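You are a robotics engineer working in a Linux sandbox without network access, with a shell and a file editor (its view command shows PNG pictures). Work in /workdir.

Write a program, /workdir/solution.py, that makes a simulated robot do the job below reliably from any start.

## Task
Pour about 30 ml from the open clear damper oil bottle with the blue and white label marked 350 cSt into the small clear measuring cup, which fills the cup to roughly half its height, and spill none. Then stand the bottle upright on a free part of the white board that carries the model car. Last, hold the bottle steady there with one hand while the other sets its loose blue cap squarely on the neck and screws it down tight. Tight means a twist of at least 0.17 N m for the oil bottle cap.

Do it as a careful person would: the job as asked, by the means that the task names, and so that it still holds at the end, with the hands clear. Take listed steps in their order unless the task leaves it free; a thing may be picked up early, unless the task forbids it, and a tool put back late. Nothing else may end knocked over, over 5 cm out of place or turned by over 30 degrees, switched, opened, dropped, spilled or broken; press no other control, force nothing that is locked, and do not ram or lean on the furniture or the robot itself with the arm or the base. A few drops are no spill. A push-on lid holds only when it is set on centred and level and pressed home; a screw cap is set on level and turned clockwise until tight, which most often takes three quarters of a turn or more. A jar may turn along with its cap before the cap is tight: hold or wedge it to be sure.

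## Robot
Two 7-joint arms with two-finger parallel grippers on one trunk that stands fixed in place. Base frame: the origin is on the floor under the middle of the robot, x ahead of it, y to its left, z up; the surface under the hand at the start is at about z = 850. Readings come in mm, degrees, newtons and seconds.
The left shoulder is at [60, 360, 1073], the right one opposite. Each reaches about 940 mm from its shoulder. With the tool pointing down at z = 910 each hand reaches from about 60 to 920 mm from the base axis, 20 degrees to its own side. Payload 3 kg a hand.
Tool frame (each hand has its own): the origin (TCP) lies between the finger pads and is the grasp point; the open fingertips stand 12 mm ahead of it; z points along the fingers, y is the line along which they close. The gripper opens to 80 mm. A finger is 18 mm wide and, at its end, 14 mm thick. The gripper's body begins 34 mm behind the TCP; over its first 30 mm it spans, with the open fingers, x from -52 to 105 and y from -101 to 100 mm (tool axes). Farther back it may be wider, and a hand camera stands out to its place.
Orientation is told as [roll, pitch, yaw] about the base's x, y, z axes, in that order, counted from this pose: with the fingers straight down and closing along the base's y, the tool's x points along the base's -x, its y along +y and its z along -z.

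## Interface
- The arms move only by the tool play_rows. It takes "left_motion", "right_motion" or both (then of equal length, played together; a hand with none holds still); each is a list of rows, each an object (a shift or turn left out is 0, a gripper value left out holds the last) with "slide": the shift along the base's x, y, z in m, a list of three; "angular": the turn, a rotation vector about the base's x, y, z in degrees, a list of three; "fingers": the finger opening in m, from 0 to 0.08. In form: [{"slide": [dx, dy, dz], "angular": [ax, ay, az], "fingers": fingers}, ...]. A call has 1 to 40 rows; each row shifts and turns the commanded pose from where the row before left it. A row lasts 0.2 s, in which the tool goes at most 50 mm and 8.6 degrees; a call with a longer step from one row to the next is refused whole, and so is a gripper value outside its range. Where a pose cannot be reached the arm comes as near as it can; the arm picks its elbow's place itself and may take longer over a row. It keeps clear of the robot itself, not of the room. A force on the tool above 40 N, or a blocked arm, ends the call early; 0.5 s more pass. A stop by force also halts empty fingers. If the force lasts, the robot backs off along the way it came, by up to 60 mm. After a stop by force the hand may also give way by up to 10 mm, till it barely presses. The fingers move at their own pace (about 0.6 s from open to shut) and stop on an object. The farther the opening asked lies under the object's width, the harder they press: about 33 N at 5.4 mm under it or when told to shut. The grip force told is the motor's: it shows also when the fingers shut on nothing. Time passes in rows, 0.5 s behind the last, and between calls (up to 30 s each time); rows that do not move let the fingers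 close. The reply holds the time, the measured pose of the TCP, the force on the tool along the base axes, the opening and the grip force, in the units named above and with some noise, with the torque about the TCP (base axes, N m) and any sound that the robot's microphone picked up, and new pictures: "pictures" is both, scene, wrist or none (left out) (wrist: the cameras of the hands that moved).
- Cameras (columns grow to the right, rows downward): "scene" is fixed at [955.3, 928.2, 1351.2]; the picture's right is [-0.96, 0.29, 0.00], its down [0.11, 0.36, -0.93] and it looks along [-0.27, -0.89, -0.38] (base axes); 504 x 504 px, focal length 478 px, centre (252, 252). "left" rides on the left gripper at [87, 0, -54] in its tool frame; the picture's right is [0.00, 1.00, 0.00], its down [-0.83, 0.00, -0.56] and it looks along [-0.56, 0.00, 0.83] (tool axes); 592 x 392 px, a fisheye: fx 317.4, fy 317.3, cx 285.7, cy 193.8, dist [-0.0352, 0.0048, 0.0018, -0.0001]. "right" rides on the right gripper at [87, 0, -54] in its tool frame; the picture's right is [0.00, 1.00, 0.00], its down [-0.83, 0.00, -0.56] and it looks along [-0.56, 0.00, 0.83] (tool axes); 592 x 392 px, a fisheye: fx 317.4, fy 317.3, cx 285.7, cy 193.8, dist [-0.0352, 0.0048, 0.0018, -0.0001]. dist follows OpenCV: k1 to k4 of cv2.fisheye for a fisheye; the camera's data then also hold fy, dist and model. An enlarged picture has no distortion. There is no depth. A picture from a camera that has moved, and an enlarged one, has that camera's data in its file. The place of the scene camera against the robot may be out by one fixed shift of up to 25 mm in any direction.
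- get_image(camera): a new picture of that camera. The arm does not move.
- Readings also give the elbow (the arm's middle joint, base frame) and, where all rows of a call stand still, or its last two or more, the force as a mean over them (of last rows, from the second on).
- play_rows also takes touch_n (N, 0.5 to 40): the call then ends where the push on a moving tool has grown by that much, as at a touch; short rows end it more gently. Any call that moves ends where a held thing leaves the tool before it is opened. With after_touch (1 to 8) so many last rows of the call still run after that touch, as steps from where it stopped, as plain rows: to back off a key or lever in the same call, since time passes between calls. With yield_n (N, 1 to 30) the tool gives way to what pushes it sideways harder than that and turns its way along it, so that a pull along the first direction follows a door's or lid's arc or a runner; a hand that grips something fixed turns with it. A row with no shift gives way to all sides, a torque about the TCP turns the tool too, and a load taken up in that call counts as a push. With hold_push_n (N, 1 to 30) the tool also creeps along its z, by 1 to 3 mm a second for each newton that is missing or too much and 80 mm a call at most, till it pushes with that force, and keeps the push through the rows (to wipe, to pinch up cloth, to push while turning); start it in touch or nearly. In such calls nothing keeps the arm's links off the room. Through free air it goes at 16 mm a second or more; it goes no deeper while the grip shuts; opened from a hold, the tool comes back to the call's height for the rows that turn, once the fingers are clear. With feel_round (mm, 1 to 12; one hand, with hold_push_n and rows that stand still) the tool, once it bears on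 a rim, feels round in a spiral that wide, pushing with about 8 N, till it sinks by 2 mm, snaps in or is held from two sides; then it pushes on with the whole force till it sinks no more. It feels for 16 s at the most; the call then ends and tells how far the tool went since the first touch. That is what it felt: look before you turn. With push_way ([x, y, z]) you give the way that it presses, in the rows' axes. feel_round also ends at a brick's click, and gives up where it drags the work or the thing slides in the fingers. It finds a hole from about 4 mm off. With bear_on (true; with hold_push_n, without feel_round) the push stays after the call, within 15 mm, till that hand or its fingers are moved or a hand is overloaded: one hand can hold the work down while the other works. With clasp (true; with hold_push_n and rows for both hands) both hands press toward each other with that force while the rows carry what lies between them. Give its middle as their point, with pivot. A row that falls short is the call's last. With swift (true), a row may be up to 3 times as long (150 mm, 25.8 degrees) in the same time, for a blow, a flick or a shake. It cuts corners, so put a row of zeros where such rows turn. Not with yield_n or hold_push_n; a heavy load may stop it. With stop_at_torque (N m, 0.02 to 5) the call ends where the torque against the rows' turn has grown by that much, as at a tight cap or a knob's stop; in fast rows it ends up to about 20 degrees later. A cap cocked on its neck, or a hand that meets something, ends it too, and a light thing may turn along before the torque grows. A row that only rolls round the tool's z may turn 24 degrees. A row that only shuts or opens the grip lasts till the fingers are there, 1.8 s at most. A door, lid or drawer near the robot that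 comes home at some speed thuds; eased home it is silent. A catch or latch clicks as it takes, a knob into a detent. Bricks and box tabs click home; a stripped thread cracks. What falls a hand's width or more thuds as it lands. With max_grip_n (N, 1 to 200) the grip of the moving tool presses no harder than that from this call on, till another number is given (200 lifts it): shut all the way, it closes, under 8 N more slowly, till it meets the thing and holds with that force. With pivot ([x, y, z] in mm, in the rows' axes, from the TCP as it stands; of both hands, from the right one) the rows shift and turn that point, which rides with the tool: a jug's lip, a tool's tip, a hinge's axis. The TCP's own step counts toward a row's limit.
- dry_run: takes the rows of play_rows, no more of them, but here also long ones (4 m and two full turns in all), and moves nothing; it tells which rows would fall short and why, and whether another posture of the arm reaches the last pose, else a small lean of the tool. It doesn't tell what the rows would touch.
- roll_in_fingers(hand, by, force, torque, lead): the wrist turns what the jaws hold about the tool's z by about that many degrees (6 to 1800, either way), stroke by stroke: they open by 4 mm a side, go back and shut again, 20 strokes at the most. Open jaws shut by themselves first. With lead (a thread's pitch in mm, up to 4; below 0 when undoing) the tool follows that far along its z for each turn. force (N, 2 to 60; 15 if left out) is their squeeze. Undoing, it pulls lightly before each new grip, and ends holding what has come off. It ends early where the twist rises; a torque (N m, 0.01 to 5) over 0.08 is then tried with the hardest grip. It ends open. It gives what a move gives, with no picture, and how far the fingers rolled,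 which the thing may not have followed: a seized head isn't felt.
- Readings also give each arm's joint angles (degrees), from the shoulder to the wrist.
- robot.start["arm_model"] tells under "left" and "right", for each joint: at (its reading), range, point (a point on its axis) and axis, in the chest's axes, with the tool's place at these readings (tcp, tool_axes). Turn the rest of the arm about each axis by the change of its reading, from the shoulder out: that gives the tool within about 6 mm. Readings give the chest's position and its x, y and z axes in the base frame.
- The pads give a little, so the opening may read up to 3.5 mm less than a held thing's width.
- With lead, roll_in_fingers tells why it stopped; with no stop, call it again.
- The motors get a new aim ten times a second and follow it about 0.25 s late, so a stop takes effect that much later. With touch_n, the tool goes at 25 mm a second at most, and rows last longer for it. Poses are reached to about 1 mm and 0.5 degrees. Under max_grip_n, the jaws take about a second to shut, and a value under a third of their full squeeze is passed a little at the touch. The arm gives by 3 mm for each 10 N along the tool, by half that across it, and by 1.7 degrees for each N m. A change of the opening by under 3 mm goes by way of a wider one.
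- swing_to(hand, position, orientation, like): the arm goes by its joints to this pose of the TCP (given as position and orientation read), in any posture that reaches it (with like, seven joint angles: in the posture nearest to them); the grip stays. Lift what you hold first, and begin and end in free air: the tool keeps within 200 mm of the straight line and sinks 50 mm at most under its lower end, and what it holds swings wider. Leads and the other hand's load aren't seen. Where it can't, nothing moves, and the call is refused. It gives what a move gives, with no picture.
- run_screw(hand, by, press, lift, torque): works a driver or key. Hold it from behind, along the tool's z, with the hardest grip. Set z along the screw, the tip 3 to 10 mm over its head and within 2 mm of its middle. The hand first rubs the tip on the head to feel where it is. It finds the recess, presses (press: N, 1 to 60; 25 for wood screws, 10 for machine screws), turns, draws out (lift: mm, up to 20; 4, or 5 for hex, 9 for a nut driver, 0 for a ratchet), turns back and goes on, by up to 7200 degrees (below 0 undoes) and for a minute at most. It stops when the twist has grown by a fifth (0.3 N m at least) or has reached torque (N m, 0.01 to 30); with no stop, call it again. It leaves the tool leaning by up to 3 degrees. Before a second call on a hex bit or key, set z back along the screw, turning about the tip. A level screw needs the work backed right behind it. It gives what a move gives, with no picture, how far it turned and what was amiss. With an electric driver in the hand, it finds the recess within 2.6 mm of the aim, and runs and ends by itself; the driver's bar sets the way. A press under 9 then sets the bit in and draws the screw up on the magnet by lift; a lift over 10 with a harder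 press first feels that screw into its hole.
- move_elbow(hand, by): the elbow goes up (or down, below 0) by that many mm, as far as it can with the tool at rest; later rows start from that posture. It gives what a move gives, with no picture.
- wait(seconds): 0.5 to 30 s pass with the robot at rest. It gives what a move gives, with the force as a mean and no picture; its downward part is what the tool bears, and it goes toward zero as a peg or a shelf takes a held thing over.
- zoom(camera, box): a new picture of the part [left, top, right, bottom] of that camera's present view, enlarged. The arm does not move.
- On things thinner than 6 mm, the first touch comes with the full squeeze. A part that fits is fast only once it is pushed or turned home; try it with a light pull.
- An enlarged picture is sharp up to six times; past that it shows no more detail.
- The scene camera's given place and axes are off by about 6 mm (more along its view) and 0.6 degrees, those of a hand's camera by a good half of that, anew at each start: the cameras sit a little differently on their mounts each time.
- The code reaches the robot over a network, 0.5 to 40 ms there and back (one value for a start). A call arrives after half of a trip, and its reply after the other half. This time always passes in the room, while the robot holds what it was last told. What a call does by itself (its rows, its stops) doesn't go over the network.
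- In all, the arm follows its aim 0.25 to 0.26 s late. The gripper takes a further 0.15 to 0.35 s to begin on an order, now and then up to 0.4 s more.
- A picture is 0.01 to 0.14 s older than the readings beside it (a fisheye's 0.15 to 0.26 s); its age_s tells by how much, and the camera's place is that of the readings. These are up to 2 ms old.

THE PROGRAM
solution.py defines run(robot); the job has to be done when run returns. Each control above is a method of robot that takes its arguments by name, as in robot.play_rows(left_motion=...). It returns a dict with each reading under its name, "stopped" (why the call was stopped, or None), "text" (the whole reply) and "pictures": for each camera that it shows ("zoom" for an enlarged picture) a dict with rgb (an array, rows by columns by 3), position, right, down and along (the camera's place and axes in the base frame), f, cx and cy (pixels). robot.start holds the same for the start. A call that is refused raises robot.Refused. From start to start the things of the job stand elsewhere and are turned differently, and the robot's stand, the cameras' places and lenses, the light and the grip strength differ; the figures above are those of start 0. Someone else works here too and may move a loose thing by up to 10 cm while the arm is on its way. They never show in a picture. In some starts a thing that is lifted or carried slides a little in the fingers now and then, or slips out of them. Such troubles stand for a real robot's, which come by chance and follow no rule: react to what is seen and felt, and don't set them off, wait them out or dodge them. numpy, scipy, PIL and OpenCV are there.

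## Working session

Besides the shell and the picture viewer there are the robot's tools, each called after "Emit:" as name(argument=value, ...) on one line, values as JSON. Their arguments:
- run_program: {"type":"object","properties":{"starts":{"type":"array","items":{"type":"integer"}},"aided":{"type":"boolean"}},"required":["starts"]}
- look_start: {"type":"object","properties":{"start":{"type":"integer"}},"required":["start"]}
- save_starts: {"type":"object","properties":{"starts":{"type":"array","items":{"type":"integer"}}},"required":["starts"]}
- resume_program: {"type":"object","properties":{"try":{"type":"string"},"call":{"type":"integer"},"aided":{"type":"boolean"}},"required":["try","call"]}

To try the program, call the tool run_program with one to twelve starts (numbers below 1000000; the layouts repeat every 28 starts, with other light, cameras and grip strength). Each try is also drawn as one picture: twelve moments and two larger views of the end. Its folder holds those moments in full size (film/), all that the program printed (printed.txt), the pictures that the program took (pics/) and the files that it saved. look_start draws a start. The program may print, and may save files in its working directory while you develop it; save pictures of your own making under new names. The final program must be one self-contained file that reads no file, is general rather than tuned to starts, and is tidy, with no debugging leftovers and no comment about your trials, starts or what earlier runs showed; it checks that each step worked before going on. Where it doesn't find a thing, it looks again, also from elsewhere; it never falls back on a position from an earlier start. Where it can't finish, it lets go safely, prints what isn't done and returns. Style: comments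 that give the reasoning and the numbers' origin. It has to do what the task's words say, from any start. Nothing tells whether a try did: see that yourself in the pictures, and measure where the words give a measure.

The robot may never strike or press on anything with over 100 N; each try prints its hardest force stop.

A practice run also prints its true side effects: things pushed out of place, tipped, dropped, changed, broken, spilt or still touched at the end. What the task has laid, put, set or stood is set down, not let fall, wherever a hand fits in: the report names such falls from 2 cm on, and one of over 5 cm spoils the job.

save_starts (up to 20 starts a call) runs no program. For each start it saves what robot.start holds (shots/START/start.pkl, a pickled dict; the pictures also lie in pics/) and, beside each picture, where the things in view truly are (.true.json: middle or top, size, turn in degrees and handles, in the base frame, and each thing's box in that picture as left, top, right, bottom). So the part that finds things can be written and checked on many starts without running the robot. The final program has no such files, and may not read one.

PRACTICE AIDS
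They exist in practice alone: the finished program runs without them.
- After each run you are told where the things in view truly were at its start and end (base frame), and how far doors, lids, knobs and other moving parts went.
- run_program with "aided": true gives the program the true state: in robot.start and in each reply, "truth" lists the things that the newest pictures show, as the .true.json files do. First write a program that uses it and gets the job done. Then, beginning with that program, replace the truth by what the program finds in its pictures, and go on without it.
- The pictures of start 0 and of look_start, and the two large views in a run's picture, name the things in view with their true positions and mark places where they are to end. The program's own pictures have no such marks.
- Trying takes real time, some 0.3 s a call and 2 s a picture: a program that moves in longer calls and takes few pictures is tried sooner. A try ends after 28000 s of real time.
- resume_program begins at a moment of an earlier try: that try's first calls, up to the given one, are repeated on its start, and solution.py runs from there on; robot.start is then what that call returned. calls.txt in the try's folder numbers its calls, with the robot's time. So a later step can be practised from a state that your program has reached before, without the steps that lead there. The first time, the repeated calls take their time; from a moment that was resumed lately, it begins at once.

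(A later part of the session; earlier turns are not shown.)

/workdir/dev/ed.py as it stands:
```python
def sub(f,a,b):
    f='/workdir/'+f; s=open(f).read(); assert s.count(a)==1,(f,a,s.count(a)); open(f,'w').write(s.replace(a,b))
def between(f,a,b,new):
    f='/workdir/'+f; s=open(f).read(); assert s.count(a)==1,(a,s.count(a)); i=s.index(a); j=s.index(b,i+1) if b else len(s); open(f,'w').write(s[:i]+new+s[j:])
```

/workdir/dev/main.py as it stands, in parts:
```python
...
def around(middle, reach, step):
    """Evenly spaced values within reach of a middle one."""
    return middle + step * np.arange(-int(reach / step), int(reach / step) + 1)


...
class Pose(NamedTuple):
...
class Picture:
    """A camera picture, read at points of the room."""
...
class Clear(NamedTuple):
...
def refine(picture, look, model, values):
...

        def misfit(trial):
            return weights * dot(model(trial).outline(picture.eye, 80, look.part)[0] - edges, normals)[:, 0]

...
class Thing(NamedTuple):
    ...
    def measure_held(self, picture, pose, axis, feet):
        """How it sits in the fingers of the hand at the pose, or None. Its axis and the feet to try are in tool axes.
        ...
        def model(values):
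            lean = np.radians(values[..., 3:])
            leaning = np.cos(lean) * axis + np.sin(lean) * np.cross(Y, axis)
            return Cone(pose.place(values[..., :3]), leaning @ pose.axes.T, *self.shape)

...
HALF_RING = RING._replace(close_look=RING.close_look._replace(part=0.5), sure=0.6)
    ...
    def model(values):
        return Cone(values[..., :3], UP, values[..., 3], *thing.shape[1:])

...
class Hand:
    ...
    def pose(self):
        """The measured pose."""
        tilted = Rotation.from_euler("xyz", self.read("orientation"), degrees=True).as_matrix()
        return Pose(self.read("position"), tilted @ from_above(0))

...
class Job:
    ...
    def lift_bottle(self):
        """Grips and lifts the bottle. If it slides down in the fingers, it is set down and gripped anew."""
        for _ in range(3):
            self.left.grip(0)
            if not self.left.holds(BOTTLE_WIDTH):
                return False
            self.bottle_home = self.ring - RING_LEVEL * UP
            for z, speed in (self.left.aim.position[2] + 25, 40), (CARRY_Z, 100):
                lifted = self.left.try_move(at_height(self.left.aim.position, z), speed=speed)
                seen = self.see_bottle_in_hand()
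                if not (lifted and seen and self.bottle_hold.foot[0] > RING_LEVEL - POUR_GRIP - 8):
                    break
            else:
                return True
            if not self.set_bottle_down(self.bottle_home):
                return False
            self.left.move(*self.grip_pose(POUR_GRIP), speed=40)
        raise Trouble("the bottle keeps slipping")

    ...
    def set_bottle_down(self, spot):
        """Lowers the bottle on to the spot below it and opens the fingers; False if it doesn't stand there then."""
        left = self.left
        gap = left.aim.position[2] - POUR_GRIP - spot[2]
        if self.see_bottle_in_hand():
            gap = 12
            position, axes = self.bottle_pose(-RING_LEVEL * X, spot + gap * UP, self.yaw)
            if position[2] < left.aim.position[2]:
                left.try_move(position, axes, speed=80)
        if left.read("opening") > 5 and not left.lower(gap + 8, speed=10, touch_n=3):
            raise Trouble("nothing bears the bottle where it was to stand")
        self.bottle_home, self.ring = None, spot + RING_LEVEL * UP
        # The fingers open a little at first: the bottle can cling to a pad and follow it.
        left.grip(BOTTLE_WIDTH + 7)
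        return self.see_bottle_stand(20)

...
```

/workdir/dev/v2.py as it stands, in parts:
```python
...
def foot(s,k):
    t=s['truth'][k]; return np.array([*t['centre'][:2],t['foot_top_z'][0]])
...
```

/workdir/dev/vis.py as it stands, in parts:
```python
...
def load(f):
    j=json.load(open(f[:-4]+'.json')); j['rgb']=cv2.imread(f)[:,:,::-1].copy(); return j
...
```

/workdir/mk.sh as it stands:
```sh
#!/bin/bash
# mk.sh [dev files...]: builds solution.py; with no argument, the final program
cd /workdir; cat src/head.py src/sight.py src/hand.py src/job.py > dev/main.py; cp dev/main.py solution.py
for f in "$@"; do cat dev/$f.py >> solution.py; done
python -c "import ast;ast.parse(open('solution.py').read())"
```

Emit:
run_program(starts=[567,568,569,570,571,573,576,580,582,583], aided=false)

```text
start 567: the program ran to its end; ended at 230 s after 176 calls; force stops 0; side effects: none; picture: runs/028_start567/film.png
truly, at the start (base frame, mm): damper oil bottle middle [530.0, -246.0, 905.0], turned 161.0 degrees; measuring cup middle [623.0, 231.0, 882.0], turned 177.0 degrees; set-up board middle [858.0, 0.0, 860.0], turned -90.0 degrees; oil bottle cap middle [630.0, -220.0, 861.0], turned -90.0 degrees; spur gear middle [710.0, -354.0, 859.0], turned -90.0 degrees; parts tray middle [710.0, -330.0, 863.0], turned -90.0 degrees; spur gear middle [710.0, -304.0, 859.0], turned -90.0 degrees; dusting brush middle [688.0, -494.0, 858.0], turned -20.0 degrees; wheel hub middle [699.0, -46.0, 904.0], turned to 0.0 degrees (shut 0.0, open 360.0); hex driver middle [865.0, -426.0, 938.0], turned -90.0 degrees; hex driver middle [865.0, -462.0, 938.0], turned -90.0 degrees
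truly, at the end (base frame, mm): damper oil bottle middle [677.0, -111.0, 922.0], turned 180.0 degrees; measuring cup middle [623.0, 231.0, 882.0], turned 177.0 degrees; set-up board middle [858.0, 0.0, 860.0], turned -90.0 degrees; oil bottle cap middle [677.0, -111.0, 973.0], turned 44.0 degrees; wheel hub middle [699.0, -46.0, 904.0], turned to 0.0 degrees (shut 0.0, open 360.0); pinion gear middle [721.0, -33.0, 907.0], turned to -0.0 degrees (shut 0.0, open 360.0); rear axle middle [699.0, -8.0, 904.0], turned to 0.0 degrees (shut 0.0, open 360.0); spur gear middle [710.0, -304.0, 859.0], turned -90.0 degrees; plus battery plug middle [772.0, 35.0, 913.0], turned -69.0 degrees; parts tray middle [710.0, -330.0, 863.0], turned -90.0 degrees; model car chassis middle [823.0, 0.0, 918.0], turned -90.0 degrees; plus battery lead middle [803.0, 28.0, 914.0]; minus battery lead middle [801.0, 19.0, 903.0]; car stand middle [790.0, 6.0, 877.0], turned -90.0 degrees; minus battery plug middle [779.0, 30.0, 891.0], turned -127.0 degrees; spur gear middle [710.0, -354.0, 859.0], turned -90.0 degrees
truly, parts that move: wheel hub turns from 0 (shut) to 360 (open) degrees: 0 at the start, 0 to 0 on the way, 0 at the end; lap timer reset key slides from 0 (shut) to 1 (open) mm: -0 at the start, -0 to -0 on the way, -0 at the end; transmitter steering wheel turns from 0 (shut) to 35 (open) degrees: 0 at the start, 0 to 0 on the way, 0 at the end; lap timer start key slides from 0 (shut) to 1 (open) mm: -0 at the start, -0 to -0 on the way, -0 at the end; transmitter power switch slides from 0 (shut) to 10 (open) mm: 0 at the start, 0 to 0 on the way, 0 at the end; pinion gear turns from 0 (shut) to 360 (open) degrees: -0 at the start, -0 to -0 on the way, -0 at the end; rear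 axle turns from 0 (shut) to 360 (open) degrees: 0 at the start, 0 to 0 on the way, 0 at the end; tie rod turns from -15 (shut) to 15 (open) degrees: -0 at the start, -0 to -0 on the way, -0 at the end
Poured about 31 ml.
The bottle stands on the board.
The cap is tight at 0.30 N m.

start 568: the program ran to its end; ended at 226 s after 186 calls; force stops 0; side effects: none; picture: runs/028_start568/film.png
truly, at the start (base frame, mm): damper oil bottle middle [417.0, 188.0, 905.0], turned 70.0 degrees; measuring cup middle [660.0, 360.0, 882.0], turned -102.0 degrees; set-up board middle [858.0, 50.0, 860.0], turned -90.0 degrees; wheel hub middle [699.0, 4.0, 904.0], turned to 0.0 degrees (shut 0.0, open 360.0); oil bottle cap middle [630.0, -170.0, 861.0], turned -90.0 degrees; rear axle middle [699.0, 42.0, 904.0], turned to 0.0 degrees (shut 0.0, open 360.0); spur gear middle [710.0, -254.0, 859.0], turned -90.0 degrees; parts tray middle [710.0, -280.0, 863.0], turned -90.0 degrees; spur gear middle [710.0, -304.0, 859.0], turned -90.0 degrees; model car chassis middle [823.0, 50.0, 918.0], turned -90.0 degrees; plus battery lead middle [803.0, 78.0, 914.0]; car stand middle [790.0, 56.0, 877.0], turned -90.0 degrees
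truly, at the end (base frame, mm): damper oil bottle middle [678.0, -73.0, 922.0], turned 34.0 degrees; measuring cup middle [660.0, 360.0, 882.0], turned -102.0 degrees; set-up board middle [858.0, 50.0, 860.0], turned -90.0 degrees; oil bottle cap middle [678.0, -73.0, 973.0], turned 53.0 degrees; wheel hub middle [699.0, 4.0, 904.0], turned to 0.0 degrees (shut 0.0, open 360.0); pinion gear middle [721.0, 17.0, 907.0], turned to -0.0 degrees (shut 0.0, open 360.0); rear axle middle [699.0, 42.0, 904.0], turned to 0.0 degrees (shut 0.0, open 360.0); spur gear middle [710.0, -254.0, 859.0], turned -90.0 degrees; parts tray middle [710.0, -280.0, 863.0], turned -90.0 degrees; plus battery plug middle [772.0, 85.0, 913.0], turned -69.0 degrees; model car chassis middle [823.0, 50.0, 918.0], turned -90.0 degrees; spur gear middle [710.0, -304.0, 859.0], turned -90.0 degrees; plus battery lead middle [803.0, 78.0, 914.0]; minus battery lead middle [801.0, 69.0, 903.0]; car stand middle [790.0, 56.0, 877.0], turned -90.0 degrees; tie rod middle [884.0, 33.0, 914.0], turned to -0.0 degrees (shut -15.0, open 15.0)
truly, parts that move: wheel hub turns from 0 (shut) to 360 (open) degrees: 0 at the start, 0 to 0 on the way, 0 at the end; rear axle turns from 0 (shut) to 360 (open) degrees: 0 at the start, 0 to 0 on the way, 0 at the end; lap timer reset key slides from 0 (shut) to 1 (open) mm: -0 at the start, -0 to -0 on the way, -0 at the end; pinion gear turns from 0 (shut) to 360 (open) degrees: -0 at the start, -0 to -0 on the way, -0 at the end; steering knuckle turns from -8 (shut) to 95 (open) degrees: 0 at the start, 0 to 0 on the way, 0 at the end; tie rod turns from -15 (shut) to 15 (open) degrees: 0 at the start, 0 to 0 on the way, -0 at the end; tie rod turns from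 -15 (shut) to 15 (open) degrees: -0 at the start, -0 to -0 on the way, -0 at the end; tie rod turns from -15 (shut) to 15 (open) degrees: 0 at the start, 0 to 0 on the way, 0 at the end
Poured about 30 ml.
The bottle stands on the board.
The cap is tight at 0.31 N m.

start 569: the program ran to its end; ended at 208 s after 166 calls; force stops 0; side effects: none; picture: runs/028_start569/film.png
truly, at the start (base frame, mm): damper oil bottle middle [382.0, 76.0, 905.0], turned -22.0 degrees; measuring cup middle [656.0, 329.0, 882.0], turned -53.0 degrees; set-up board middle [858.0, 100.0, 860.0], turned -90.0 degrees; oil bottle cap middle [630.0, -120.0, 861.0], turned -90.0 degrees; spur gear middle [710.0, -204.0, 859.0], turned -90.0 degrees; parts tray middle [710.0, -230.0, 863.0], turned -90.0 degrees; spur gear middle [710.0, -254.0, 859.0], turned -90.0 degrees; wheel hub middle [699.0, 54.0, 904.0], turned to 0.0 degrees (shut 0.0, open 360.0); dusting brush middle [688.0, -394.0, 858.0], turned -20.0 degrees; rear axle middle [699.0, 92.0, 904.0], turned to 0.0 degrees (shut 0.0, open 360.0); cleaning swab middle [765.0, 352.0, 855.0], turned -22.0 degrees; battery pack middle [700.0, 520.0, 862.0], turned -83.0 degrees; battery pack middle [768.0, 475.0, 862.0], turned -86.0 degrees
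truly, at the end (base frame, mm): damper oil bottle middle [690.0, -20.0, 922.0], turned -37.0 degrees; measuring cup middle [656.0, 329.0, 882.0], turned -53.0 degrees; set-up board middle [858.0, 100.0, 860.0], turned -90.0 degrees; oil bottle cap middle [690.0, -20.0, 973.0], turned 79.0 degrees; wheel hub middle [699.0, 54.0, 904.0], turned to 0.0 degrees (shut 0.0, open 360.0); pinion gear middle [721.0, 67.0, 907.0], turned to -0.0 degrees (shut 0.0, open 360.0); rear axle middle [699.0, 92.0, 904.0], turned to 0.0 degrees (shut 0.0, open 360.0); spur gear middle [710.0, -204.0, 859.0], turned -90.0 degrees; parts tray middle [710.0, -230.0, 863.0], turned -90.0 degrees; plus battery plug middle [772.0, 135.0, 913.0], turned -69.0 degrees; car stand middle [790.0, 106.0, 877.0], turned -90.0 degrees; model car chassis middle [823.0, 100.0, 918.0], turned -90.0 degrees; spur gear middle [710.0, -254.0, 859.0], turned -90.0 degrees; plus battery lead middle [803.0, 128.0, 914.0]; minus battery lead middle [801.0, 119.0, 903.0]; tie rod middle [885.0, 83.0, 914.0], turned to -0.0 degrees (shut -15.0, open 15.0)
truly, parts that move: wheel hub turns from 0 (shut) to 360 (open) degrees: 0 at the start, 0 to 0 on the way, 0 at the end; rear axle turns from 0 (shut) to 360 (open) degrees: 0 at the start, 0 to 0 on the way, 0 at the end; pinion gear turns from 0 (shut) to 360 (open) degrees: -0 at the start, -0 to -0 on the way, -0 at the end; tie rod turns from -15 (shut) to 15 (open) degrees: 0 at the start, 0 to 0 on the way, -0 at the end; steering knuckle turns from -25 (shut) to 25 (open) degrees: 0 at the start, 0 to 0 on the way, 0 at the end; steering knuckle turns from -8 (shut) to 95 (open) degrees: 0 at the start, 0 to 0 on the way, 0 at the end; stub axle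 turns from 0 (shut) to 360 (open) degrees: -0 at the start, -0 to -0 on the way, -0 at the end; tie rod turns from -15 (shut) to 15 (open) degrees: -0 at the start, -0 to -0 on the way, -0 at the end
Poured about 31 ml.
The bottle stands on the board.
The cap is tight at 0.27 N m.

start 570: the program ran to its end; ended at 226 s after 162 calls; force stops 0; side effects: none; picture: runs/028_start570/film.png
truly, at the start (base frame, mm): damper oil bottle middle [500.0, 257.0, 905.0], turned 53.0 degrees; measuring cup middle [663.0, 388.0, 882.0], turned 114.0 degrees; set-up board middle [858.0, 100.0, 860.0], turned -90.0 degrees; wheel hub middle [699.0, 54.0, 904.0], turned to 0.0 degrees (shut 0.0, open 360.0); oil bottle cap middle [630.0, -120.0, 861.0], turned -90.0 degrees; rear axle middle [699.0, 92.0, 904.0], turned to 0.0 degrees (shut 0.0, open 360.0); battery pack middle [700.0, 520.0, 862.0], turned -83.0 degrees
truly, at the end (base frame, mm): damper oil bottle middle [684.0, -14.0, 922.0], turned 2.0 degrees; measuring cup middle [663.0, 388.0, 882.0], turned 114.0 degrees; set-up board middle [858.0, 100.0, 860.0], turned -90.0 degrees; oil bottle cap middle [684.0, -14.0, 973.0], turned 62.0 degrees; wheel hub middle [699.0, 54.0, 904.0], turned to 0.0 degrees (shut 0.0, open 360.0); pinion gear middle [721.0, 67.0, 907.0], turned to -0.0 degrees (shut 0.0, open 360.0); rear axle middle [699.0, 92.0, 904.0], turned to 0.0 degrees (shut 0.0, open 360.0); spur gear middle [710.0, -204.0, 859.0], turned -90.0 degrees; parts tray middle [710.0, -230.0, 863.0], turned -90.0 degrees; plus battery plug middle [772.0, 135.0, 913.0], turned -69.0 degrees; model car chassis middle [823.0, 100.0, 918.0], turned -90.0 degrees; car stand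 middle [790.0, 106.0, 877.0], turned -90.0 degrees; plus battery lead middle [803.0, 128.0, 914.0]; minus battery lead middle [801.0, 119.0, 903.0]; spur gear middle [710.0, -254.0, 859.0], turned -90.0 degrees; tie rod middle [885.0, 83.0, 914.0], turned to -0.0 degrees (shut -15.0, open 15.0)
truly, parts that move: wheel hub turns from 0 (shut) to 360 (open) degrees: 0 at the start, 0 to 0 on the way, 0 at the end; rear axle turns from 0 (shut) to 360 (open) degrees: 0 at the start, 0 to 0 on the way, 0 at the end; tie rod turns from -15 (shut) to 15 (open) degrees: 0 at the start, 0 to 0 on the way, -0 at the end; pinion gear turns from 0 (shut) to 360 (open) degrees: -0 at the start, -0 to -0 on the way, -0 at the end; car power switch slides from 0 (shut) to 4 (open) mm: 0 at the start, 0 to 0 on the way, 0 at the end; steering knuckle turns from -8 (shut) to 95 (open) degrees: 0 at the start, 0 to 0 on the way, 0 at the end; tie rod turns from -15 (shut) to 15 (open) degrees: -0 at the start, -0 to -0 on the way, -0 at the end; tie rod turns from -15 (shut) to 15 (open) degrees: 0 at the start, 0 to 0 on the way, 0 at the end
Poured about 30 ml.
The bottle stands on the board.
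The cap is tight at 0.27 N m.

start 571: the program ran to its end; ended at 206 s after 164 calls; force stops 0; side effects: none; picture: runs/028_start571/film.png
truly, at the start (base frame, mm): damper oil bottle middle [460.0, -14.0, 905.0], turned 57.0 degrees; measuring cup middle [652.0, 371.0, 882.0], turned 6.0 degrees; set-up board middle [858.0, 100.0, 860.0], turned -90.0 degrees; oil bottle cap middle [630.0, -120.0, 861.0], turned -90.0 degrees; spur gear middle [710.0, -204.0, 859.0], turned -90.0 degrees; parts tray middle [710.0, -230.0, 863.0], turned -90.0 degrees; spur gear middle [710.0, -254.0, 859.0], turned -90.0 degrees; rear axle middle [699.0, 92.0, 904.0], turned to 0.0 degrees (shut 0.0, open 360.0); wheel hub middle [699.0, 54.0, 904.0], turned to 0.0 degrees (shut 0.0, open 360.0); dusting brush middle [688.0, -394.0, 858.0], turned -20.0 degrees
truly, at the end (base frame, mm): damper oil bottle middle [686.0, -18.0, 922.0], turned 58.0 degrees; measuring cup middle [652.0, 371.0, 882.0], turned 6.0 degrees; set-up board middle [858.0, 100.0, 860.0], turned -90.0 degrees; oil bottle cap middle [686.0, -18.0, 973.0], turned 77.0 degrees; wheel hub middle [699.0, 54.0, 904.0], turned to 0.0 degrees (shut 0.0, open 360.0); pinion gear middle [721.0, 67.0, 907.0], turned to -0.0 degrees (shut 0.0, open 360.0); rear axle middle [699.0, 92.0, 904.0], turned to 0.0 degrees (shut 0.0, open 360.0); spur gear middle [710.0, -204.0, 859.0], turned -90.0 degrees; parts tray middle [710.0, -230.0, 863.0], turned -90.0 degrees; plus battery plug middle [772.0, 135.0, 913.0], turned -69.0 degrees; model car chassis middle [823.0, 100.0, 918.0], turned -90.0 degrees; car stand middle [790.0, 106.0, 877.0], turned -90.0 degrees; plus battery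 lead middle [803.0, 128.0, 914.0]; minus battery lead middle [801.0, 119.0, 903.0]; spur gear middle [710.0, -254.0, 859.0], turned -90.0 degrees; tie rod middle [885.0, 83.0, 914.0], turned to -0.0 degrees (shut -15.0, open 15.0)
truly, parts that move: rear axle turns from 0 (shut) to 360 (open) degrees: 0 at the start, 0 to 0 on the way, 0 at the end; wheel hub turns from 0 (shut) to 360 (open) degrees: 0 at the start, 0 to 0 on the way, 0 at the end; tie rod turns from -15 (shut) to 15 (open) degrees: 0 at the start, 0 to 0 on the way, -0 at the end; pinion gear turns from 0 (shut) to 360 (open) degrees: -0 at the start, -0 to -0 on the way, -0 at the end; tie rod turns from -15 (shut) to 15 (open) degrees: 0 at the start, 0 to 0 on the way, 0 at the end; tie rod turns from -15 (shut) to 15 (open) degrees: -0 at the start, -0 to -0 on the way, -0 at the end; car power switch slides from 0 (shut) to 4 (open) mm: 0 at the start, 0 to 0 on the way, 0 at the end; steering knuckle turns from -8 (shut) to 95 (open) degrees: 0 at the start, 0 to 0 on the way, 0 at the end
Poured about 30 ml.
The bottle stands on the board.
The cap is tight at 0.31 N m.

start 573: the program ran to its end; ended at 232 s after 183 calls; force stops 0; side effects: none; picture: runs/028_start573/film.png
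truly, at the start (base frame, mm): damper oil bottle middle [396.0, -22.0, 905.0], turned 39.0 degrees; measuring cup middle [628.0, 402.0, 882.0], turned -172.0 degrees; set-up board middle [858.0, 50.0, 860.0], turned -90.0 degrees; oil bottle cap middle [630.0, -170.0, 861.0], turned -90.0 degrees; battery pack middle [700.0, 470.0, 862.0], turned -83.0 degrees; transmitter power switch middle [905.0, 538.0, 1043.0], slid to 0.0 (shut 0.0, open 10.0); battery pack middle [768.0, 425.0, 862.0], turned -86.0 degrees; wheel hub middle [699.0, 4.0, 904.0], turned to 0.0 degrees (shut 0.0, open 360.0); spur gear middle [710.0, -254.0, 859.0], turned -90.0 degrees; transmitter steering wheel middle [867.0, 580.0, 1005.0], turned to 0.0 degrees (shut 0.0, open 35.0); cleaning swab middle [765.0, 302.0, 855.0], turned -22.0 degrees; parts tray middle [710.0, -280.0, 863.0], turned -90.0 degrees; spur gear middle [710.0, -304.0, 859.0], turned -90.0 degrees
truly, at the end (base frame, mm): damper oil bottle middle [681.0, -64.0, 922.0], turned 31.0 degrees; measuring cup middle [628.0, 402.0, 882.0], turned -172.0 degrees; set-up board middle [858.0, 50.0, 860.0], turned -90.0 degrees; oil bottle cap middle [681.0, -64.0, 973.0], turned 54.0 degrees; wheel hub middle [699.0, 4.0, 904.0], turned to 0.0 degrees (shut 0.0, open 360.0); pinion gear middle [721.0, 17.0, 907.0], turned to -0.0 degrees (shut 0.0, open 360.0); rear axle middle [699.0, 42.0, 904.0], turned to 0.0 degrees (shut 0.0, open 360.0); spur gear middle [710.0, -254.0, 859.0], turned -90.0 degrees; parts tray middle [710.0, -280.0, 863.0], turned -90.0 degrees; plus battery plug middle [772.0, 85.0, 913.0], turned -69.0 degrees; model car chassis middle [823.0, 50.0, 918.0], turned -90.0 degrees; plus battery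 lead middle [803.0, 78.0, 914.0]; car stand middle [790.0, 56.0, 877.0], turned -90.0 degrees; minus battery lead middle [801.0, 69.0, 903.0]; spur gear middle [710.0, -304.0, 859.0], turned -90.0 degrees; tie rod middle [884.0, 33.0, 914.0], turned to -0.0 degrees (shut -15.0, open 15.0)
truly, parts that move: transmitter power switch slides from 0 (shut) to 10 (open) mm: 0 at the start, 0 to 0 on the way, 0 at the end; wheel hub turns from 0 (shut) to 360 (open) degrees: 0 at the start, 0 to 0 on the way, 0 at the end; transmitter steering wheel turns from 0 (shut) to 35 (open) degrees: 0 at the start, 0 to 0 on the way, 0 at the end; rear axle turns from 0 (shut) to 360 (open) degrees: 0 at the start, 0 to 0 on the way, 0 at the end; lap timer reset key slides from 0 (shut) to 1 (open) mm: -0 at the start, -0 to -0 on the way, -0 at the end; pinion gear turns from 0 (shut) to 360 (open) degrees: -0 at the start, -0 to -0 on the way, -0 at the end; lap timer start key slides from 0 (shut) to 1 (open) mm: -0 at the start, -0 to -0 on the way, -0 at the end; steering knuckle turns from -8 (shut) to 95 (open) degrees: 0 at the start, 0 to 0 on the way, 0 at the end
Poured about 30 ml.
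The bottle stands on the board.
The cap is tight at 0.31 N m.

start 576: the program ran to its end; ended at 215 s after 166 calls; force stops 0; side effects: none; picture: runs/028_start576/film.png
truly, at the start (base frame, mm): damper oil bottle middle [532.0, -113.0, 905.0], turned 102.0 degrees; measuring cup middle [689.0, 328.0, 882.0], turned -98.0 degrees; set-up board middle [908.0, 50.0, 860.0], turned -90.0 degrees; oil bottle cap middle [680.0, -170.0, 861.0], turned -90.0 degrees; rear axle middle [749.0, 42.0, 904.0], turned to 0.0 degrees (shut 0.0, open 360.0); wheel hub middle [749.0, 4.0, 904.0], turned to 0.0 degrees (shut 0.0, open 360.0); spur gear middle [760.0, -254.0, 859.0], turned -90.0 degrees; parts tray middle [760.0, -280.0, 863.0], turned -90.0 degrees; spur gear middle [760.0, -304.0, 859.0], turned -90.0 degrees; plus battery lead middle [853.0, 78.0, 914.0]; model car chassis middle [873.0, 50.0, 918.0], turned -90.0 degrees; car stand middle [840.0, 56.0, 877.0], turned -90.0 degrees; cleaning swab middle [815.0, 302.0, 855.0], turned -22.0 degrees; dusting brush middle [738.0, -444.0, 858.0], turned -20.0 degrees; gear grease lid middle [892.0, 156.0, 884.0], turned -87.0 degrees; jar holder middle [892.0, 156.0, 879.0], turned -108.0 degrees
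truly, at the end (base frame, mm): damper oil bottle middle [739.0, -64.0, 922.0], turned 110.0 degrees; measuring cup middle [689.0, 328.0, 882.0], turned -98.0 degrees; set-up board middle [908.0, 50.0, 860.0], turned -90.0 degrees; oil bottle cap middle [739.0, -64.0, 973.0], turned 49.0 degrees; wheel hub middle [749.0, 4.0, 904.0], turned to 0.0 degrees (shut 0.0, open 360.0); pinion gear middle [771.0, 17.0, 907.0], turned to -0.0 degrees (shut 0.0, open 360.0); rear axle middle [749.0, 42.0, 904.0], turned to 0.0 degrees (shut 0.0, open 360.0); spur gear middle [760.0, -254.0, 859.0], turned -90.0 degrees; parts tray middle [760.0, -280.0, 863.0], turned -90.0 degrees; plus battery plug middle [822.0, 85.0, 913.0], turned -69.0 degrees; car stand middle [840.0, 56.0, 877.0], turned -90.0 degrees; model car chassis middle [873.0, 50.0, 918.0], turned -90.0 degrees; plus battery lead middle [853.0, 78.0, 914.0]; minus battery lead middle [851.0, 69.0, 903.0]; spur gear middle [760.0, -304.0, 859.0], turned -90.0 degrees; tie rod middle [934.0, 33.0, 914.0], turned to -0.0 degrees (shut -15.0, open 15.0)
truly, parts that move: rear axle turns from 0 (shut) to 360 (open) degrees: 0 at the start, 0 to 0 on the way, 0 at the end; wheel hub turns from 0 (shut) to 360 (open) degrees: 0 at the start, 0 to 0 on the way, 0 at the end; tie rod turns from -15 (shut) to 15 (open) degrees: 0 at the start, 0 to 0 on the way, -0 at the end; tie rod turns from -15 (shut) to 15 (open) degrees: 0 at the start, 0 to 0 on the way, 0 at the end; tie rod turns from -15 (shut) to 15 (open) degrees: -0 at the start, -0 to -0 on the way, -0 at the end; pinion gear turns from 0 (shut) to 360 (open) degrees: -0 at the start, -0 to -0 on the way, -0 at the end; steering knuckle turns from -8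 (shut) to 95 (open) degrees: 0 at the start, 0 to 0 on the way, 0 at the end; car power switch slides from 0 (shut) to 4 (open) mm: 0 at the start, 0 to 0 on the way, 0 at the end
Poured about 30 ml.
The bottle stands on the board.
The cap is tight at 0.27 N m.

start 580: the program ran to its end; ended at 227 s after 175 calls; force stops 0; side effects: none; picture: runs/028_start580/film.png
truly, at the start (base frame, mm): damper oil bottle middle [499.0, -87.0, 905.0], turned -89.0 degrees; measuring cup middle [624.0, 383.0, 882.0], turned 149.0 degrees; set-up board middle [858.0, 50.0, 860.0], turned -90.0 degrees; spur gear middle [710.0, -304.0, 859.0], turned -90.0 degrees; parts tray middle [710.0, -280.0, 863.0], turned -90.0 degrees; spur gear middle [710.0, -254.0, 859.0], turned -90.0 degrees; oil bottle cap middle [630.0, -170.0, 861.0], turned -90.0 degrees; dusting brush middle [688.0, -444.0, 858.0], turned -20.0 degrees; hex driver middle [865.0, -376.0, 938.0], turned -90.0 degrees; rear axle middle [699.0, 42.0, 904.0], turned to 0.0 degrees (shut 0.0, open 360.0); hex driver middle [865.0, -412.0, 938.0], turned -90.0 degrees; hex driver middle [865.0, -448.0, 938.0], turned -90.0 degrees; wheel hub middle [699.0, 4.0, 904.0], turned to 0.0 degrees (shut 0.0, open 360.0); pinion gear middle [721.0, 17.0, 907.0], turned to -0.0 degrees (shut 0.0, open 360.0); driver stand middle [865.0, -430.0, 876.0], turned -90.0 degrees; hex driver middle [865.0, -484.0, 938.0], turned -90.0 degrees
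truly, at the end (base frame, mm): damper oil bottle middle [684.0, -68.0, 922.0], turned -91.0 degrees; measuring cup middle [624.0, 383.0, 882.0], turned 149.0 degrees; set-up board middle [858.0, 50.0, 860.0], turned -90.0 degrees; oil bottle cap middle [684.0, -68.0, 973.0], turned 70.0 degrees; wheel hub middle [699.0, 4.0, 904.0], turned to 0.0 degrees (shut 0.0, open 360.0); pinion gear middle [721.0, 17.0, 907.0], turned to -0.0 degrees (shut 0.0, open 360.0); rear axle middle [699.0, 42.0, 904.0], turned to 0.0 degrees (shut 0.0, open 360.0); spur gear middle [710.0, -254.0, 859.0], turned -90.0 degrees; parts tray middle [710.0, -280.0, 863.0], turned -90.0 degrees; plus battery plug middle [772.0, 85.0, 913.0], turned -69.0 degrees; model car chassis middle [823.0, 50.0, 918.0], turned -90.0 degrees; car stand middle [790.0, 56.0, 877.0], turned -90.0 degrees; plus battery lead middle [803.0, 78.0, 914.0]; minus battery lead middle [801.0, 69.0, 903.0]; spur gear middle [710.0, -304.0, 859.0], turned -90.0 degrees; tie rod middle [884.0, 33.0, 914.0], turned to -0.0 degrees (shut -15.0, open 15.0)
truly, parts that move: rear axle turns from 0 (shut) to 360 (open) degrees: 0 at the start, 0 to 0 on the way, 0 at the end; wheel hub turns from 0 (shut) to 360 (open) degrees: 0 at the start, 0 to 0 on the way, 0 at the end; pinion gear turns from 0 (shut) to 360 (open) degrees: -0 at the start, -0 to -0 on the way, -0 at the end; lap timer reset key slides from 0 (shut) to 1 (open) mm: -0 at the start, -0 to -0 on the way, -0 at the end; tie rod turns from -15 (shut) to 15 (open) degrees: 0 at the start, 0 to 0 on the way, 0 at the end; tie rod turns from -15 (shut) to 15 (open) degrees: -0 at the start, -0 to -0 on the way, -0 at the end; tie rod turns from -15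 (shut) to 15 (open) degrees: 0 at the start, 0 to 0 on the way, -0 at the end; steering knuckle turns from -8 (shut) to 95 (open) degrees: 0 at the start, 0 to 0 on the way, 0 at the end
Poured about 30 ml.
The bottle stands on the board.
The cap is tight at 0.30 N m.

start 582: the program ran to its end; ended at 210 s after 168 calls; force stops 0; side effects: none; picture: runs/028_start582/film.png
truly, at the start (base frame, mm): damper oil bottle middle [539.0, 215.0, 905.0], turned -161.0 degrees; measuring cup middle [649.0, 292.0, 882.0], turned 140.0 degrees; set-up board middle [858.0, 50.0, 860.0], turned -90.0 degrees; wheel hub middle [699.0, 4.0, 904.0], turned to 0.0 degrees (shut 0.0, open 360.0); oil bottle cap middle [630.0, -170.0, 861.0], turned -90.0 degrees; rear axle middle [699.0, 42.0, 904.0], turned to 0.0 degrees (shut 0.0, open 360.0); battery pack middle [700.0, 470.0, 862.0], turned -83.0 degrees; spur gear middle [710.0, -254.0, 859.0], turned -90.0 degrees; parts tray middle [710.0, -280.0, 863.0], turned -90.0 degrees; model car chassis middle [823.0, 50.0, 918.0], turned -90.0 degrees; battery pack middle [768.0, 425.0, 862.0], turned -86.0 degrees; spur gear middle [710.0, -304.0, 859.0], turned -90.0 degrees; car stand middle [790.0, 56.0, 877.0], turned -90.0 degrees; cleaning swab middle [765.0, 302.0, 855.0], turned -22.0 degrees; lap timer reset key middle [708.0, 627.0, 866.0], slid to -0.0 (shut 0.0, open 1.0)
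truly, at the end (base frame, mm): damper oil bottle middle [686.0, -61.0, 922.0], turned 168.0 degrees; measuring cup middle [649.0, 292.0, 882.0], turned 140.0 degrees; set-up board middle [858.0, 50.0, 860.0], turned -90.0 degrees; oil bottle cap middle [686.0, -61.0, 973.0], turned 61.0 degrees; wheel hub middle [699.0, 4.0, 904.0], turned to 0.0 degrees (shut 0.0, open 360.0); pinion gear middle [721.0, 17.0, 907.0], turned to -0.0 degrees (shut 0.0, open 360.0); rear axle middle [699.0, 42.0, 904.0], turned to 0.0 degrees (shut 0.0, open 360.0); spur gear middle [710.0, -254.0, 859.0], turned -90.0 degrees; plus battery plug middle [772.0, 85.0, 913.0], turned -69.0 degrees; parts tray middle [710.0, -280.0, 863.0], turned -90.0 degrees; model car chassis middle [823.0, 50.0, 918.0], turned -90.0 degrees; car stand middle [790.0, 56.0, 877.0], turned -90.0 degrees; plus battery lead middle [803.0, 78.0, 914.0]; minus battery lead middle [801.0, 69.0, 903.0]; spur gear middle [710.0, -304.0, 859.0], turned -90.0 degrees; tie rod middle [884.0, 33.0, 914.0], turned to -0.0 degrees (shut -15.0, open 15.0)
truly, parts that move: wheel hub turns from 0 (shut) to 360 (open) degrees: 0 at the start, 0 to 0 on the way, 0 at the end; rear axle turns from 0 (shut) to 360 (open) degrees: 0 at the start, 0 to 0 on the way, 0 at the end; lap timer reset key slides from 0 (shut) to 1 (open) mm: -0 at the start, -0 to -0 on the way, -0 at the end; tie rod turns from -15 (shut) to 15 (open) degrees: 0 at the start, 0 to 0 on the way, -0 at the end; pinion gear turns from 0 (shut) to 360 (open) degrees: -0 at the start, -0 to -0 on the way, -0 at the end; steering knuckle turns from -8 (shut) to 95 (open) degrees: 0 at the start, 0 to 0 on the way, 0 at the end; stub axle turns from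 0 (shut) to 360 (open) degrees: -0 at the start, -0 to -0 on the way, -0 at the end; tie rod turns from -15 (shut) to 15 (open) degrees: -0 at the start, -0 to -0 on the way, -0 at the end
Poured about 31 ml.
The bottle stands on the board.
The cap is tight at 0.28 N m.

start 583: the program ran to its end; ended at 203 s after 161 calls; force stops 0; side effects: none; picture: runs/028_start583/film.png
truly, at the start (base frame, mm): damper oil bottle middle [475.0, 165.0, 905.0], turned -132.0 degrees; measuring cup middle [702.0, 271.0, 882.0], turned -87.0 degrees; set-up board middle [908.0, 50.0, 860.0], turned -90.0 degrees; oil bottle cap middle [680.0, -170.0, 861.0], turned -90.0 degrees; wheel hub middle [749.0, 4.0, 904.0], turned to 0.0 degrees (shut 0.0, open 360.0); spur gear middle [760.0, -254.0, 859.0], turned -90.0 degrees; parts tray middle [760.0, -280.0, 863.0], turned -90.0 degrees; rear axle middle [749.0, 42.0, 904.0], turned to 0.0 degrees (shut 0.0, open 360.0); spur gear middle [760.0, -304.0, 859.0], turned -90.0 degrees
truly, at the end (base frame, mm): damper oil bottle middle [729.0, -65.0, 922.0], turned -169.0 degrees; measuring cup middle [702.0, 271.0, 882.0], turned -87.0 degrees; set-up board middle [908.0, 50.0, 860.0], turned -90.0 degrees; oil bottle cap middle [729.0, -65.0, 973.0], turned 63.0 degrees; wheel hub middle [749.0, 4.0, 904.0], turned to 0.0 degrees (shut 0.0, open 360.0); pinion gear middle [771.0, 17.0, 907.0], turned to -0.0 degrees (shut 0.0, open 360.0); rear axle middle [749.0, 42.0, 904.0], turned to 0.0 degrees (shut 0.0, open 360.0); spur gear middle [760.0, -254.0, 859.0], turned -90.0 degrees; parts tray middle [760.0, -280.0, 863.0], turned -90.0 degrees; plus battery plug middle [822.0, 85.0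, 913.0], turned -69.0 degrees; model car chassis middle [873.0, 50.0, 918.0], turned -90.0 degrees; plus battery lead middle [853.0, 78.0, 914.0]; car stand middle [840.0, 56.0, 877.0], turned -90.0 degrees; minus battery lead middle [851.0, 69.0, 903.0]; spur gear middle [760.0, -304.0, 859.0], turned -90.0 degrees; tie rod middle [934.0, 33.0, 914.0], turned to -0.0 degrees (shut -15.0, open 15.0)
truly, parts that move: wheel hub turns from 0 (shut) to 360 (open) degrees: 0 at the start, 0 to 0 on the way, 0 at the end; rear axle turns from 0 (shut) to 360 (open) degrees: 0 at the start, 0 to 0 on the way, 0 at the end; pinion gear turns from 0 (shut) to 360 (open) degrees: -0 at the start, -0 to -0 on the way, -0 at the end; tie rod turns from -15 (shut) to 15 (open) degrees: 0 at the start, 0 to 0 on the way, -0 at the end; steering knuckle turns from -8 (shut) to 95 (open) degrees: 0 at the start, 0 to 0 on the way, 0 at the end; tie rod turns from -15 (shut) to 15 (open) degrees: -0 at the start, -0 to -0 on the way, -0 at the end; tie rod turns from -15 (shut) to 15 (open) degrees: 0 at the start, 0 to 0 on the way, 0 at the end; stub axle turns from 0 (shut) to 360 (open) degrees: -0 at the start, -0 to -0 on the way, -0 at the end
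Poured about 30 ml.
The bottle stands on the board.
The cap is tight at 0.26 N m.
```

```bash
cd /workdir && cat > dev/ver.py <<'EOF'
import sys,glob,re,os,json,numpy as np
from PIL import Image, ImageDraw
T=[]
for d in sorted(glob.glob('/workdir/runs/'+sys.argv[1])):
    C=[l.split() for l in open(d+'/calls.txt') if l.strip()]
    seq=''.join({'play_rows':'p','get_image':'i','zoom':'z','wait':'w','swing_to':'S'}[c[3]] for c in C)
    P=sorted(f for f in os.listdir(d+'/pics') if f.endswith('.png') and not f.startswith('000'))
    idx=[k for k,c in enumerate(seq) if c in 'iz']; assert len(idx)==len(P),(len(idx),len(P))
    at=dict(zip(idx,P)); m=list(re.finditer('pwiiz',seq))
    cup=at[m[-1].end()-1]; cap=[f for f in P if 'zoom' in f][-1]
    tw=len(re.findall('pww',seq))
    print(d.split('_')[-1],len(seq),'before pour',m[0].start(),'pour steps',len(m),'twist steps',tw,seq[:m[0].start()][14:],'|',seq[m[-1].end():].replace('pww','t'))
    for f in cup,cap:
        im=Image.open(d+'/pics/'+f).convert('RGB').resize((300,300),Image.LANCZOS); ImageDraw.Draw(im).text((4,4),d.split('start')[-1],fill=(255,0,0)); T.append(im)
n=len(T)//2; cols=(n+1)//2; W=Image.new('RGB',(300*cols,1200))
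for i in range(n):
    for j in 0,1: W.paste(T[2*i+j],(300*(i%cols),600*(i//cols)+300*j))
W.save('/workdir/view/a.png')
EOF
python dev/ver.py '028*'
```

```text
start567 176 before pour 50 pour steps 6 twist steps 4 Spizpizpizpppiippizpppipipipiizpipiz | pwpipipipipizpizpizpizpppizpizpizpipiipppizppizpizpwizpppppppppppppppppttttppizpizppizpp
start568 186 before pour 59 pour steps 6 twist steps 4 Spizpizpizpppiippizpppiippizpppipipipiizpipiz | pwpipipipipizpizpizpizpppizpizpizpipiipppizppizpizpwizppppppppppppppppppttttppizpizppizpp
start569 166 before pour 41 pour steps 6 twist steps 3 Spizpizpizpppipipipiizpipiz | pwpipipipipizpizpizpizpppizpizpizpipiipppizppizpizpwizppppppppppppppppppptttppizpizppizpp
start570 162 before pour 41 pour steps 5 twist steps 3 Spizpizpizpppipipipiizpipiz | pwpipipipipizpizpizpizpppizpizpizpipiipppizppizpizpwizpppppppppppppppppppptttppizpizppizpp
start571 164 before pour 41 pour steps 5 twist steps 4 Spizpizpizpppipipipiizpipiz | pwpipipipipizpizpizpizpppizpizpizpipiipppizppizpizpwizpppppppppppppppppppttttppizpizppizpp
start573 183 before pour 50 pour steps 7 twist steps 4 Spizpizpizpppiippizpppipipipiizpipiz | pwpipipipipizpizpizpizpppizpizpizpipiipppizppizpizpwizpppppppppppppppppppttttppizpizppizpp
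start576 166 before pour 41 pour steps 6 twist steps 3 Spizpizpizpppipipipiizpipiz | pwpipipipipizpizpizpizpppizpizpizpipiipppizppizpizpwizppppppppppppppppppptttppizpizppizpp
start580 175 before pour 41 pour steps 7 twist steps 4 Spizpizpizpppipipipiizpipiz | pwpipipipipizpizpizpizpppizpizpizpipiipppizppizpizpwizppppppppppppppppppppttttppizpizppizpp
start582 168 before pour 41 pour steps 6 twist steps 4 Spizpizpizpppipipipiizpipiz | pwpipipipipizpizpizpizpppizpizpizpipiipppizppizpizpwizppppppppppppppppppttttppizpizppizpp
start583 161 before pour 41 pour steps 5 twist steps 3 Spizpizpizpppipipipiizpipiz | pwpipipipipizpizpizpizpppizpizpizpipiipppizppizpizpwizppppppppppppppppppptttppizpizppizpp
```

View /workdir/view/a.png

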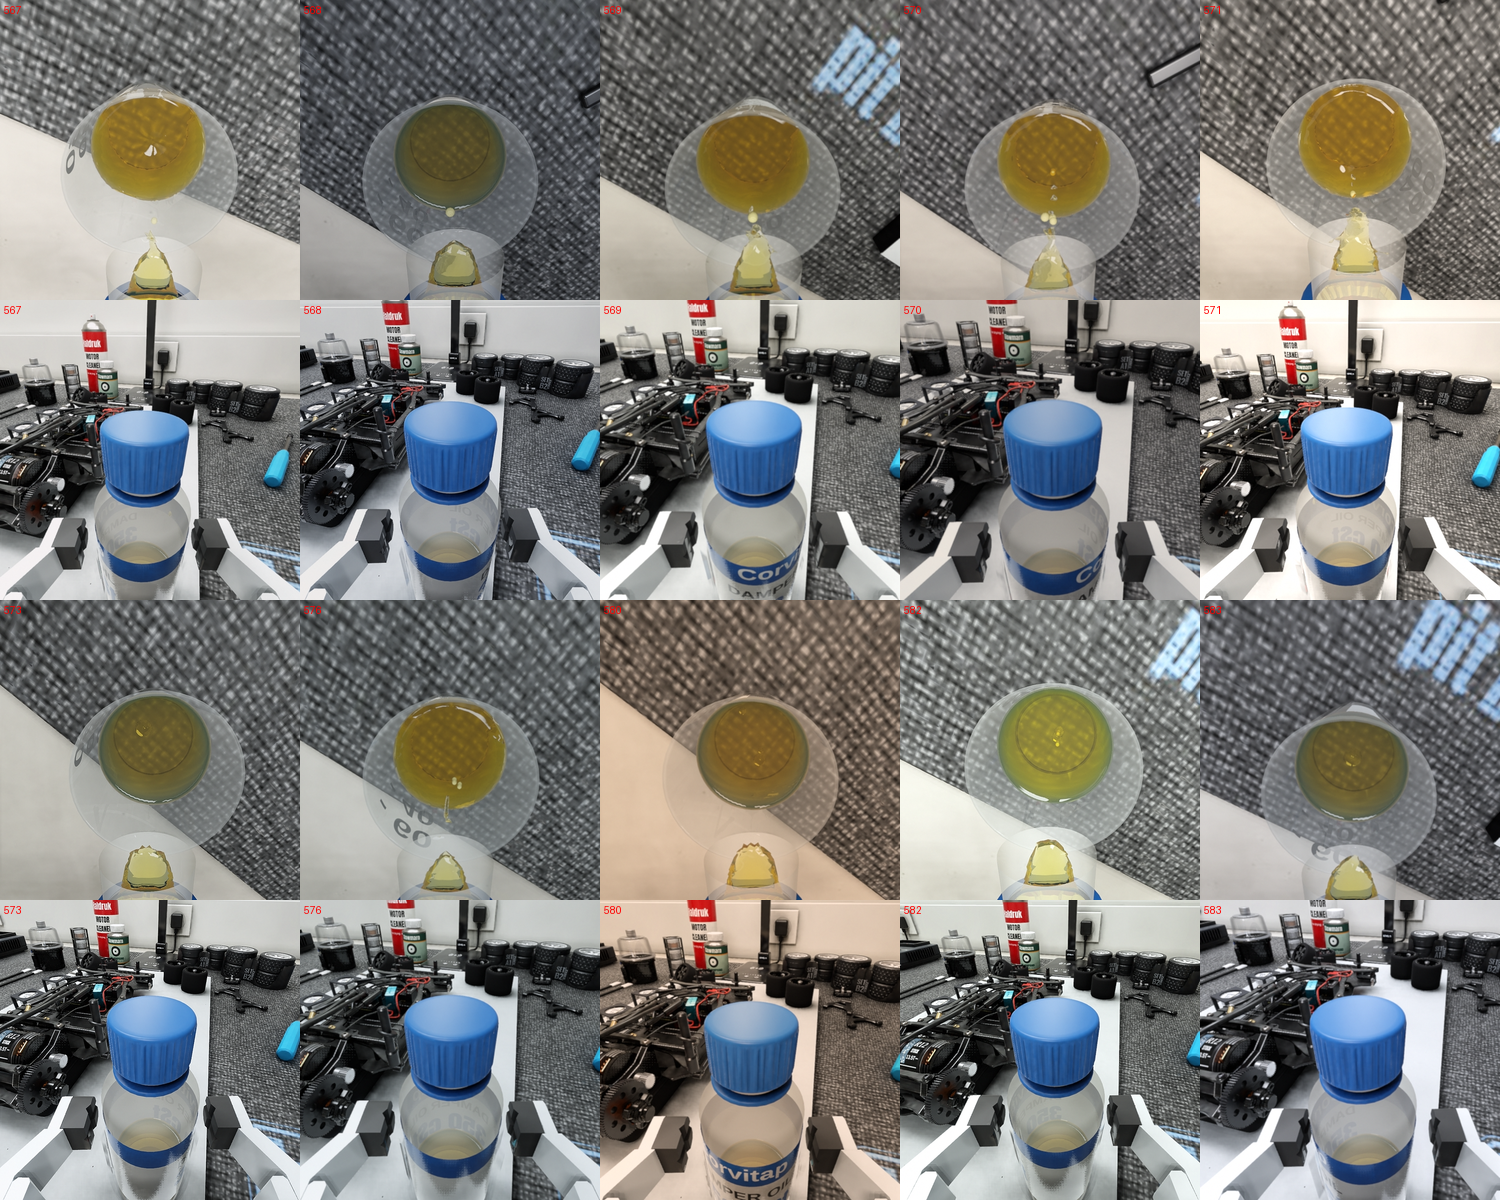

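```bash
cd /workdir && python - <<'EOF'
import os,json,numpy as np,sys
sys.path.insert(0,'dev')
import main as s
from PIL import Image, ImageDraw
T=[]
for st,cs in (567,[27,36]),(568,[27,36,45]),(573,[27,36]),(569,[27]):
    d=f'runs/028_start{st}'
    C=[l.split() for l in open(d+'/calls.txt') if l.strip()]
    P=sorted(f for f in os.listdir(d+'/pics') if f.endswith('.png') and not f.startswith('000'))
    at=dict(zip([k for k,c in enumerate(C) if c[3] in('get_image','zoom')],P))
    for c in cs:
        j=json.load(open(d+'/pics/'+at[c][:-3]+'json')); im=Image.open(d+'/pics/'+at[c]).convert('RGB')
        p=s.Picture({**j,'rgb':np.array(im)})
        M=np.array([[0,1,0],[-.83,0,-.56],[-.56,0,.83]]); M/=np.linalg.norm(M,axis=1,keepdims=True)
        ax=p.axes.T@M; pose=s.Pose(p.eye-ax@[87,0,-54],ax)
        h=s.HALF_RING.measure_held(p,pose,s.X,(np.arange(-10,56),[-2,0,2],s.around(0,8,1)))
        print(st,c,C[c][1],'tcp z %.0f'%pose.position[2],h and (h.foot.round(1),round(h.lean,1)))
        im=im.crop((146,60,426,340)); ImageDraw.Draw(im).text((4,4),f'{st} call {c+1}',fill=(255,0,0)); T.append(im)
W=Image.new('RGB',(1120,560))
for i,im in enumerate(T): W.paste(im,(280*(i%4),280*(i//4)))
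W.save('view/a.png')
EOF
```

```text
567 27 37.6 tcp z 937 (array([14.6,  1.6, -3.5]), np.float64(-1.3))
567 36 45.0 tcp z 937 (array([37.1,  2. , -2.1]), np.float64(0.2))
568 27 34.4 tcp z 938 (array([14.6,  1. , -3.7]), np.float64(-1.0))
568 36 41.9 tcp z 938 (array([10.7,  0.9, -3. ]), np.float64(-1.5))
568 45 49.6 tcp z 938 (array([32.2,  0.8, -2.4]), np.float64(-0.7))
573 27 34.9 tcp z 939 (array([17.5, -0.6, -4.5]), np.float64(-1.4))
573 36 43.3 tcp z 939 (array([31.1, -0.7, -3.5]), np.float64(-0.4))
569 27 33.3 tcp z 938 (array([31.1, -0.4, -2.5]), np.float64(-0.3))
```

View /workdir/view/a.png

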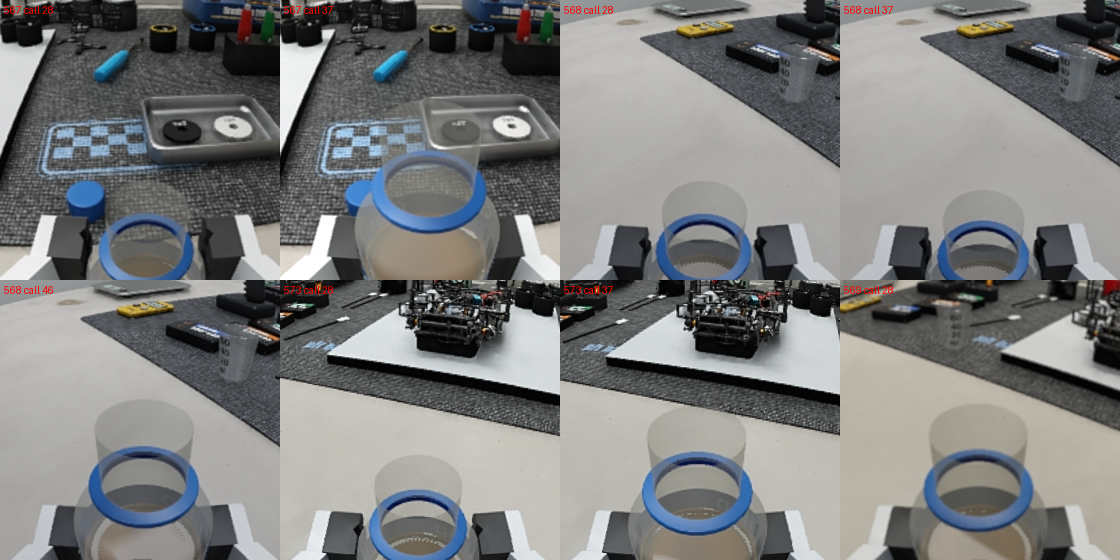

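```bash
cd /workdir && python - <<'EOF'
import sys
sys.path.insert(0,'dev')
from ed import sub
f='src/job.py'
sub(f,'''it is set down and gripped anew."""
        for _ in range(3):''','''it is set down and gripped anew."""
        for _ in range(6):''')
sub(f,"# The fingers open a little at first: the bottle can cling to a pad and follow it.",
      "# The fingers open only a little at first, so that they still guard a bottle that shifts as it is let go.")
f='src/sight.py'
sub(f,"def misfit(trial):","def misfit(guess):")
sub(f,"model(trial)","model(guess)")
EOF
./mk.sh && cmp solution.py dev/main.py && md5sum solution.py && awk 'length>120{print FNR": "length}' solution.py; grep -n -i "truth\|trial\|debug\|open(" solution.py
```

```text
b1c9eccfd88b64a594f44bf4bcaf4f50  solution.py
```

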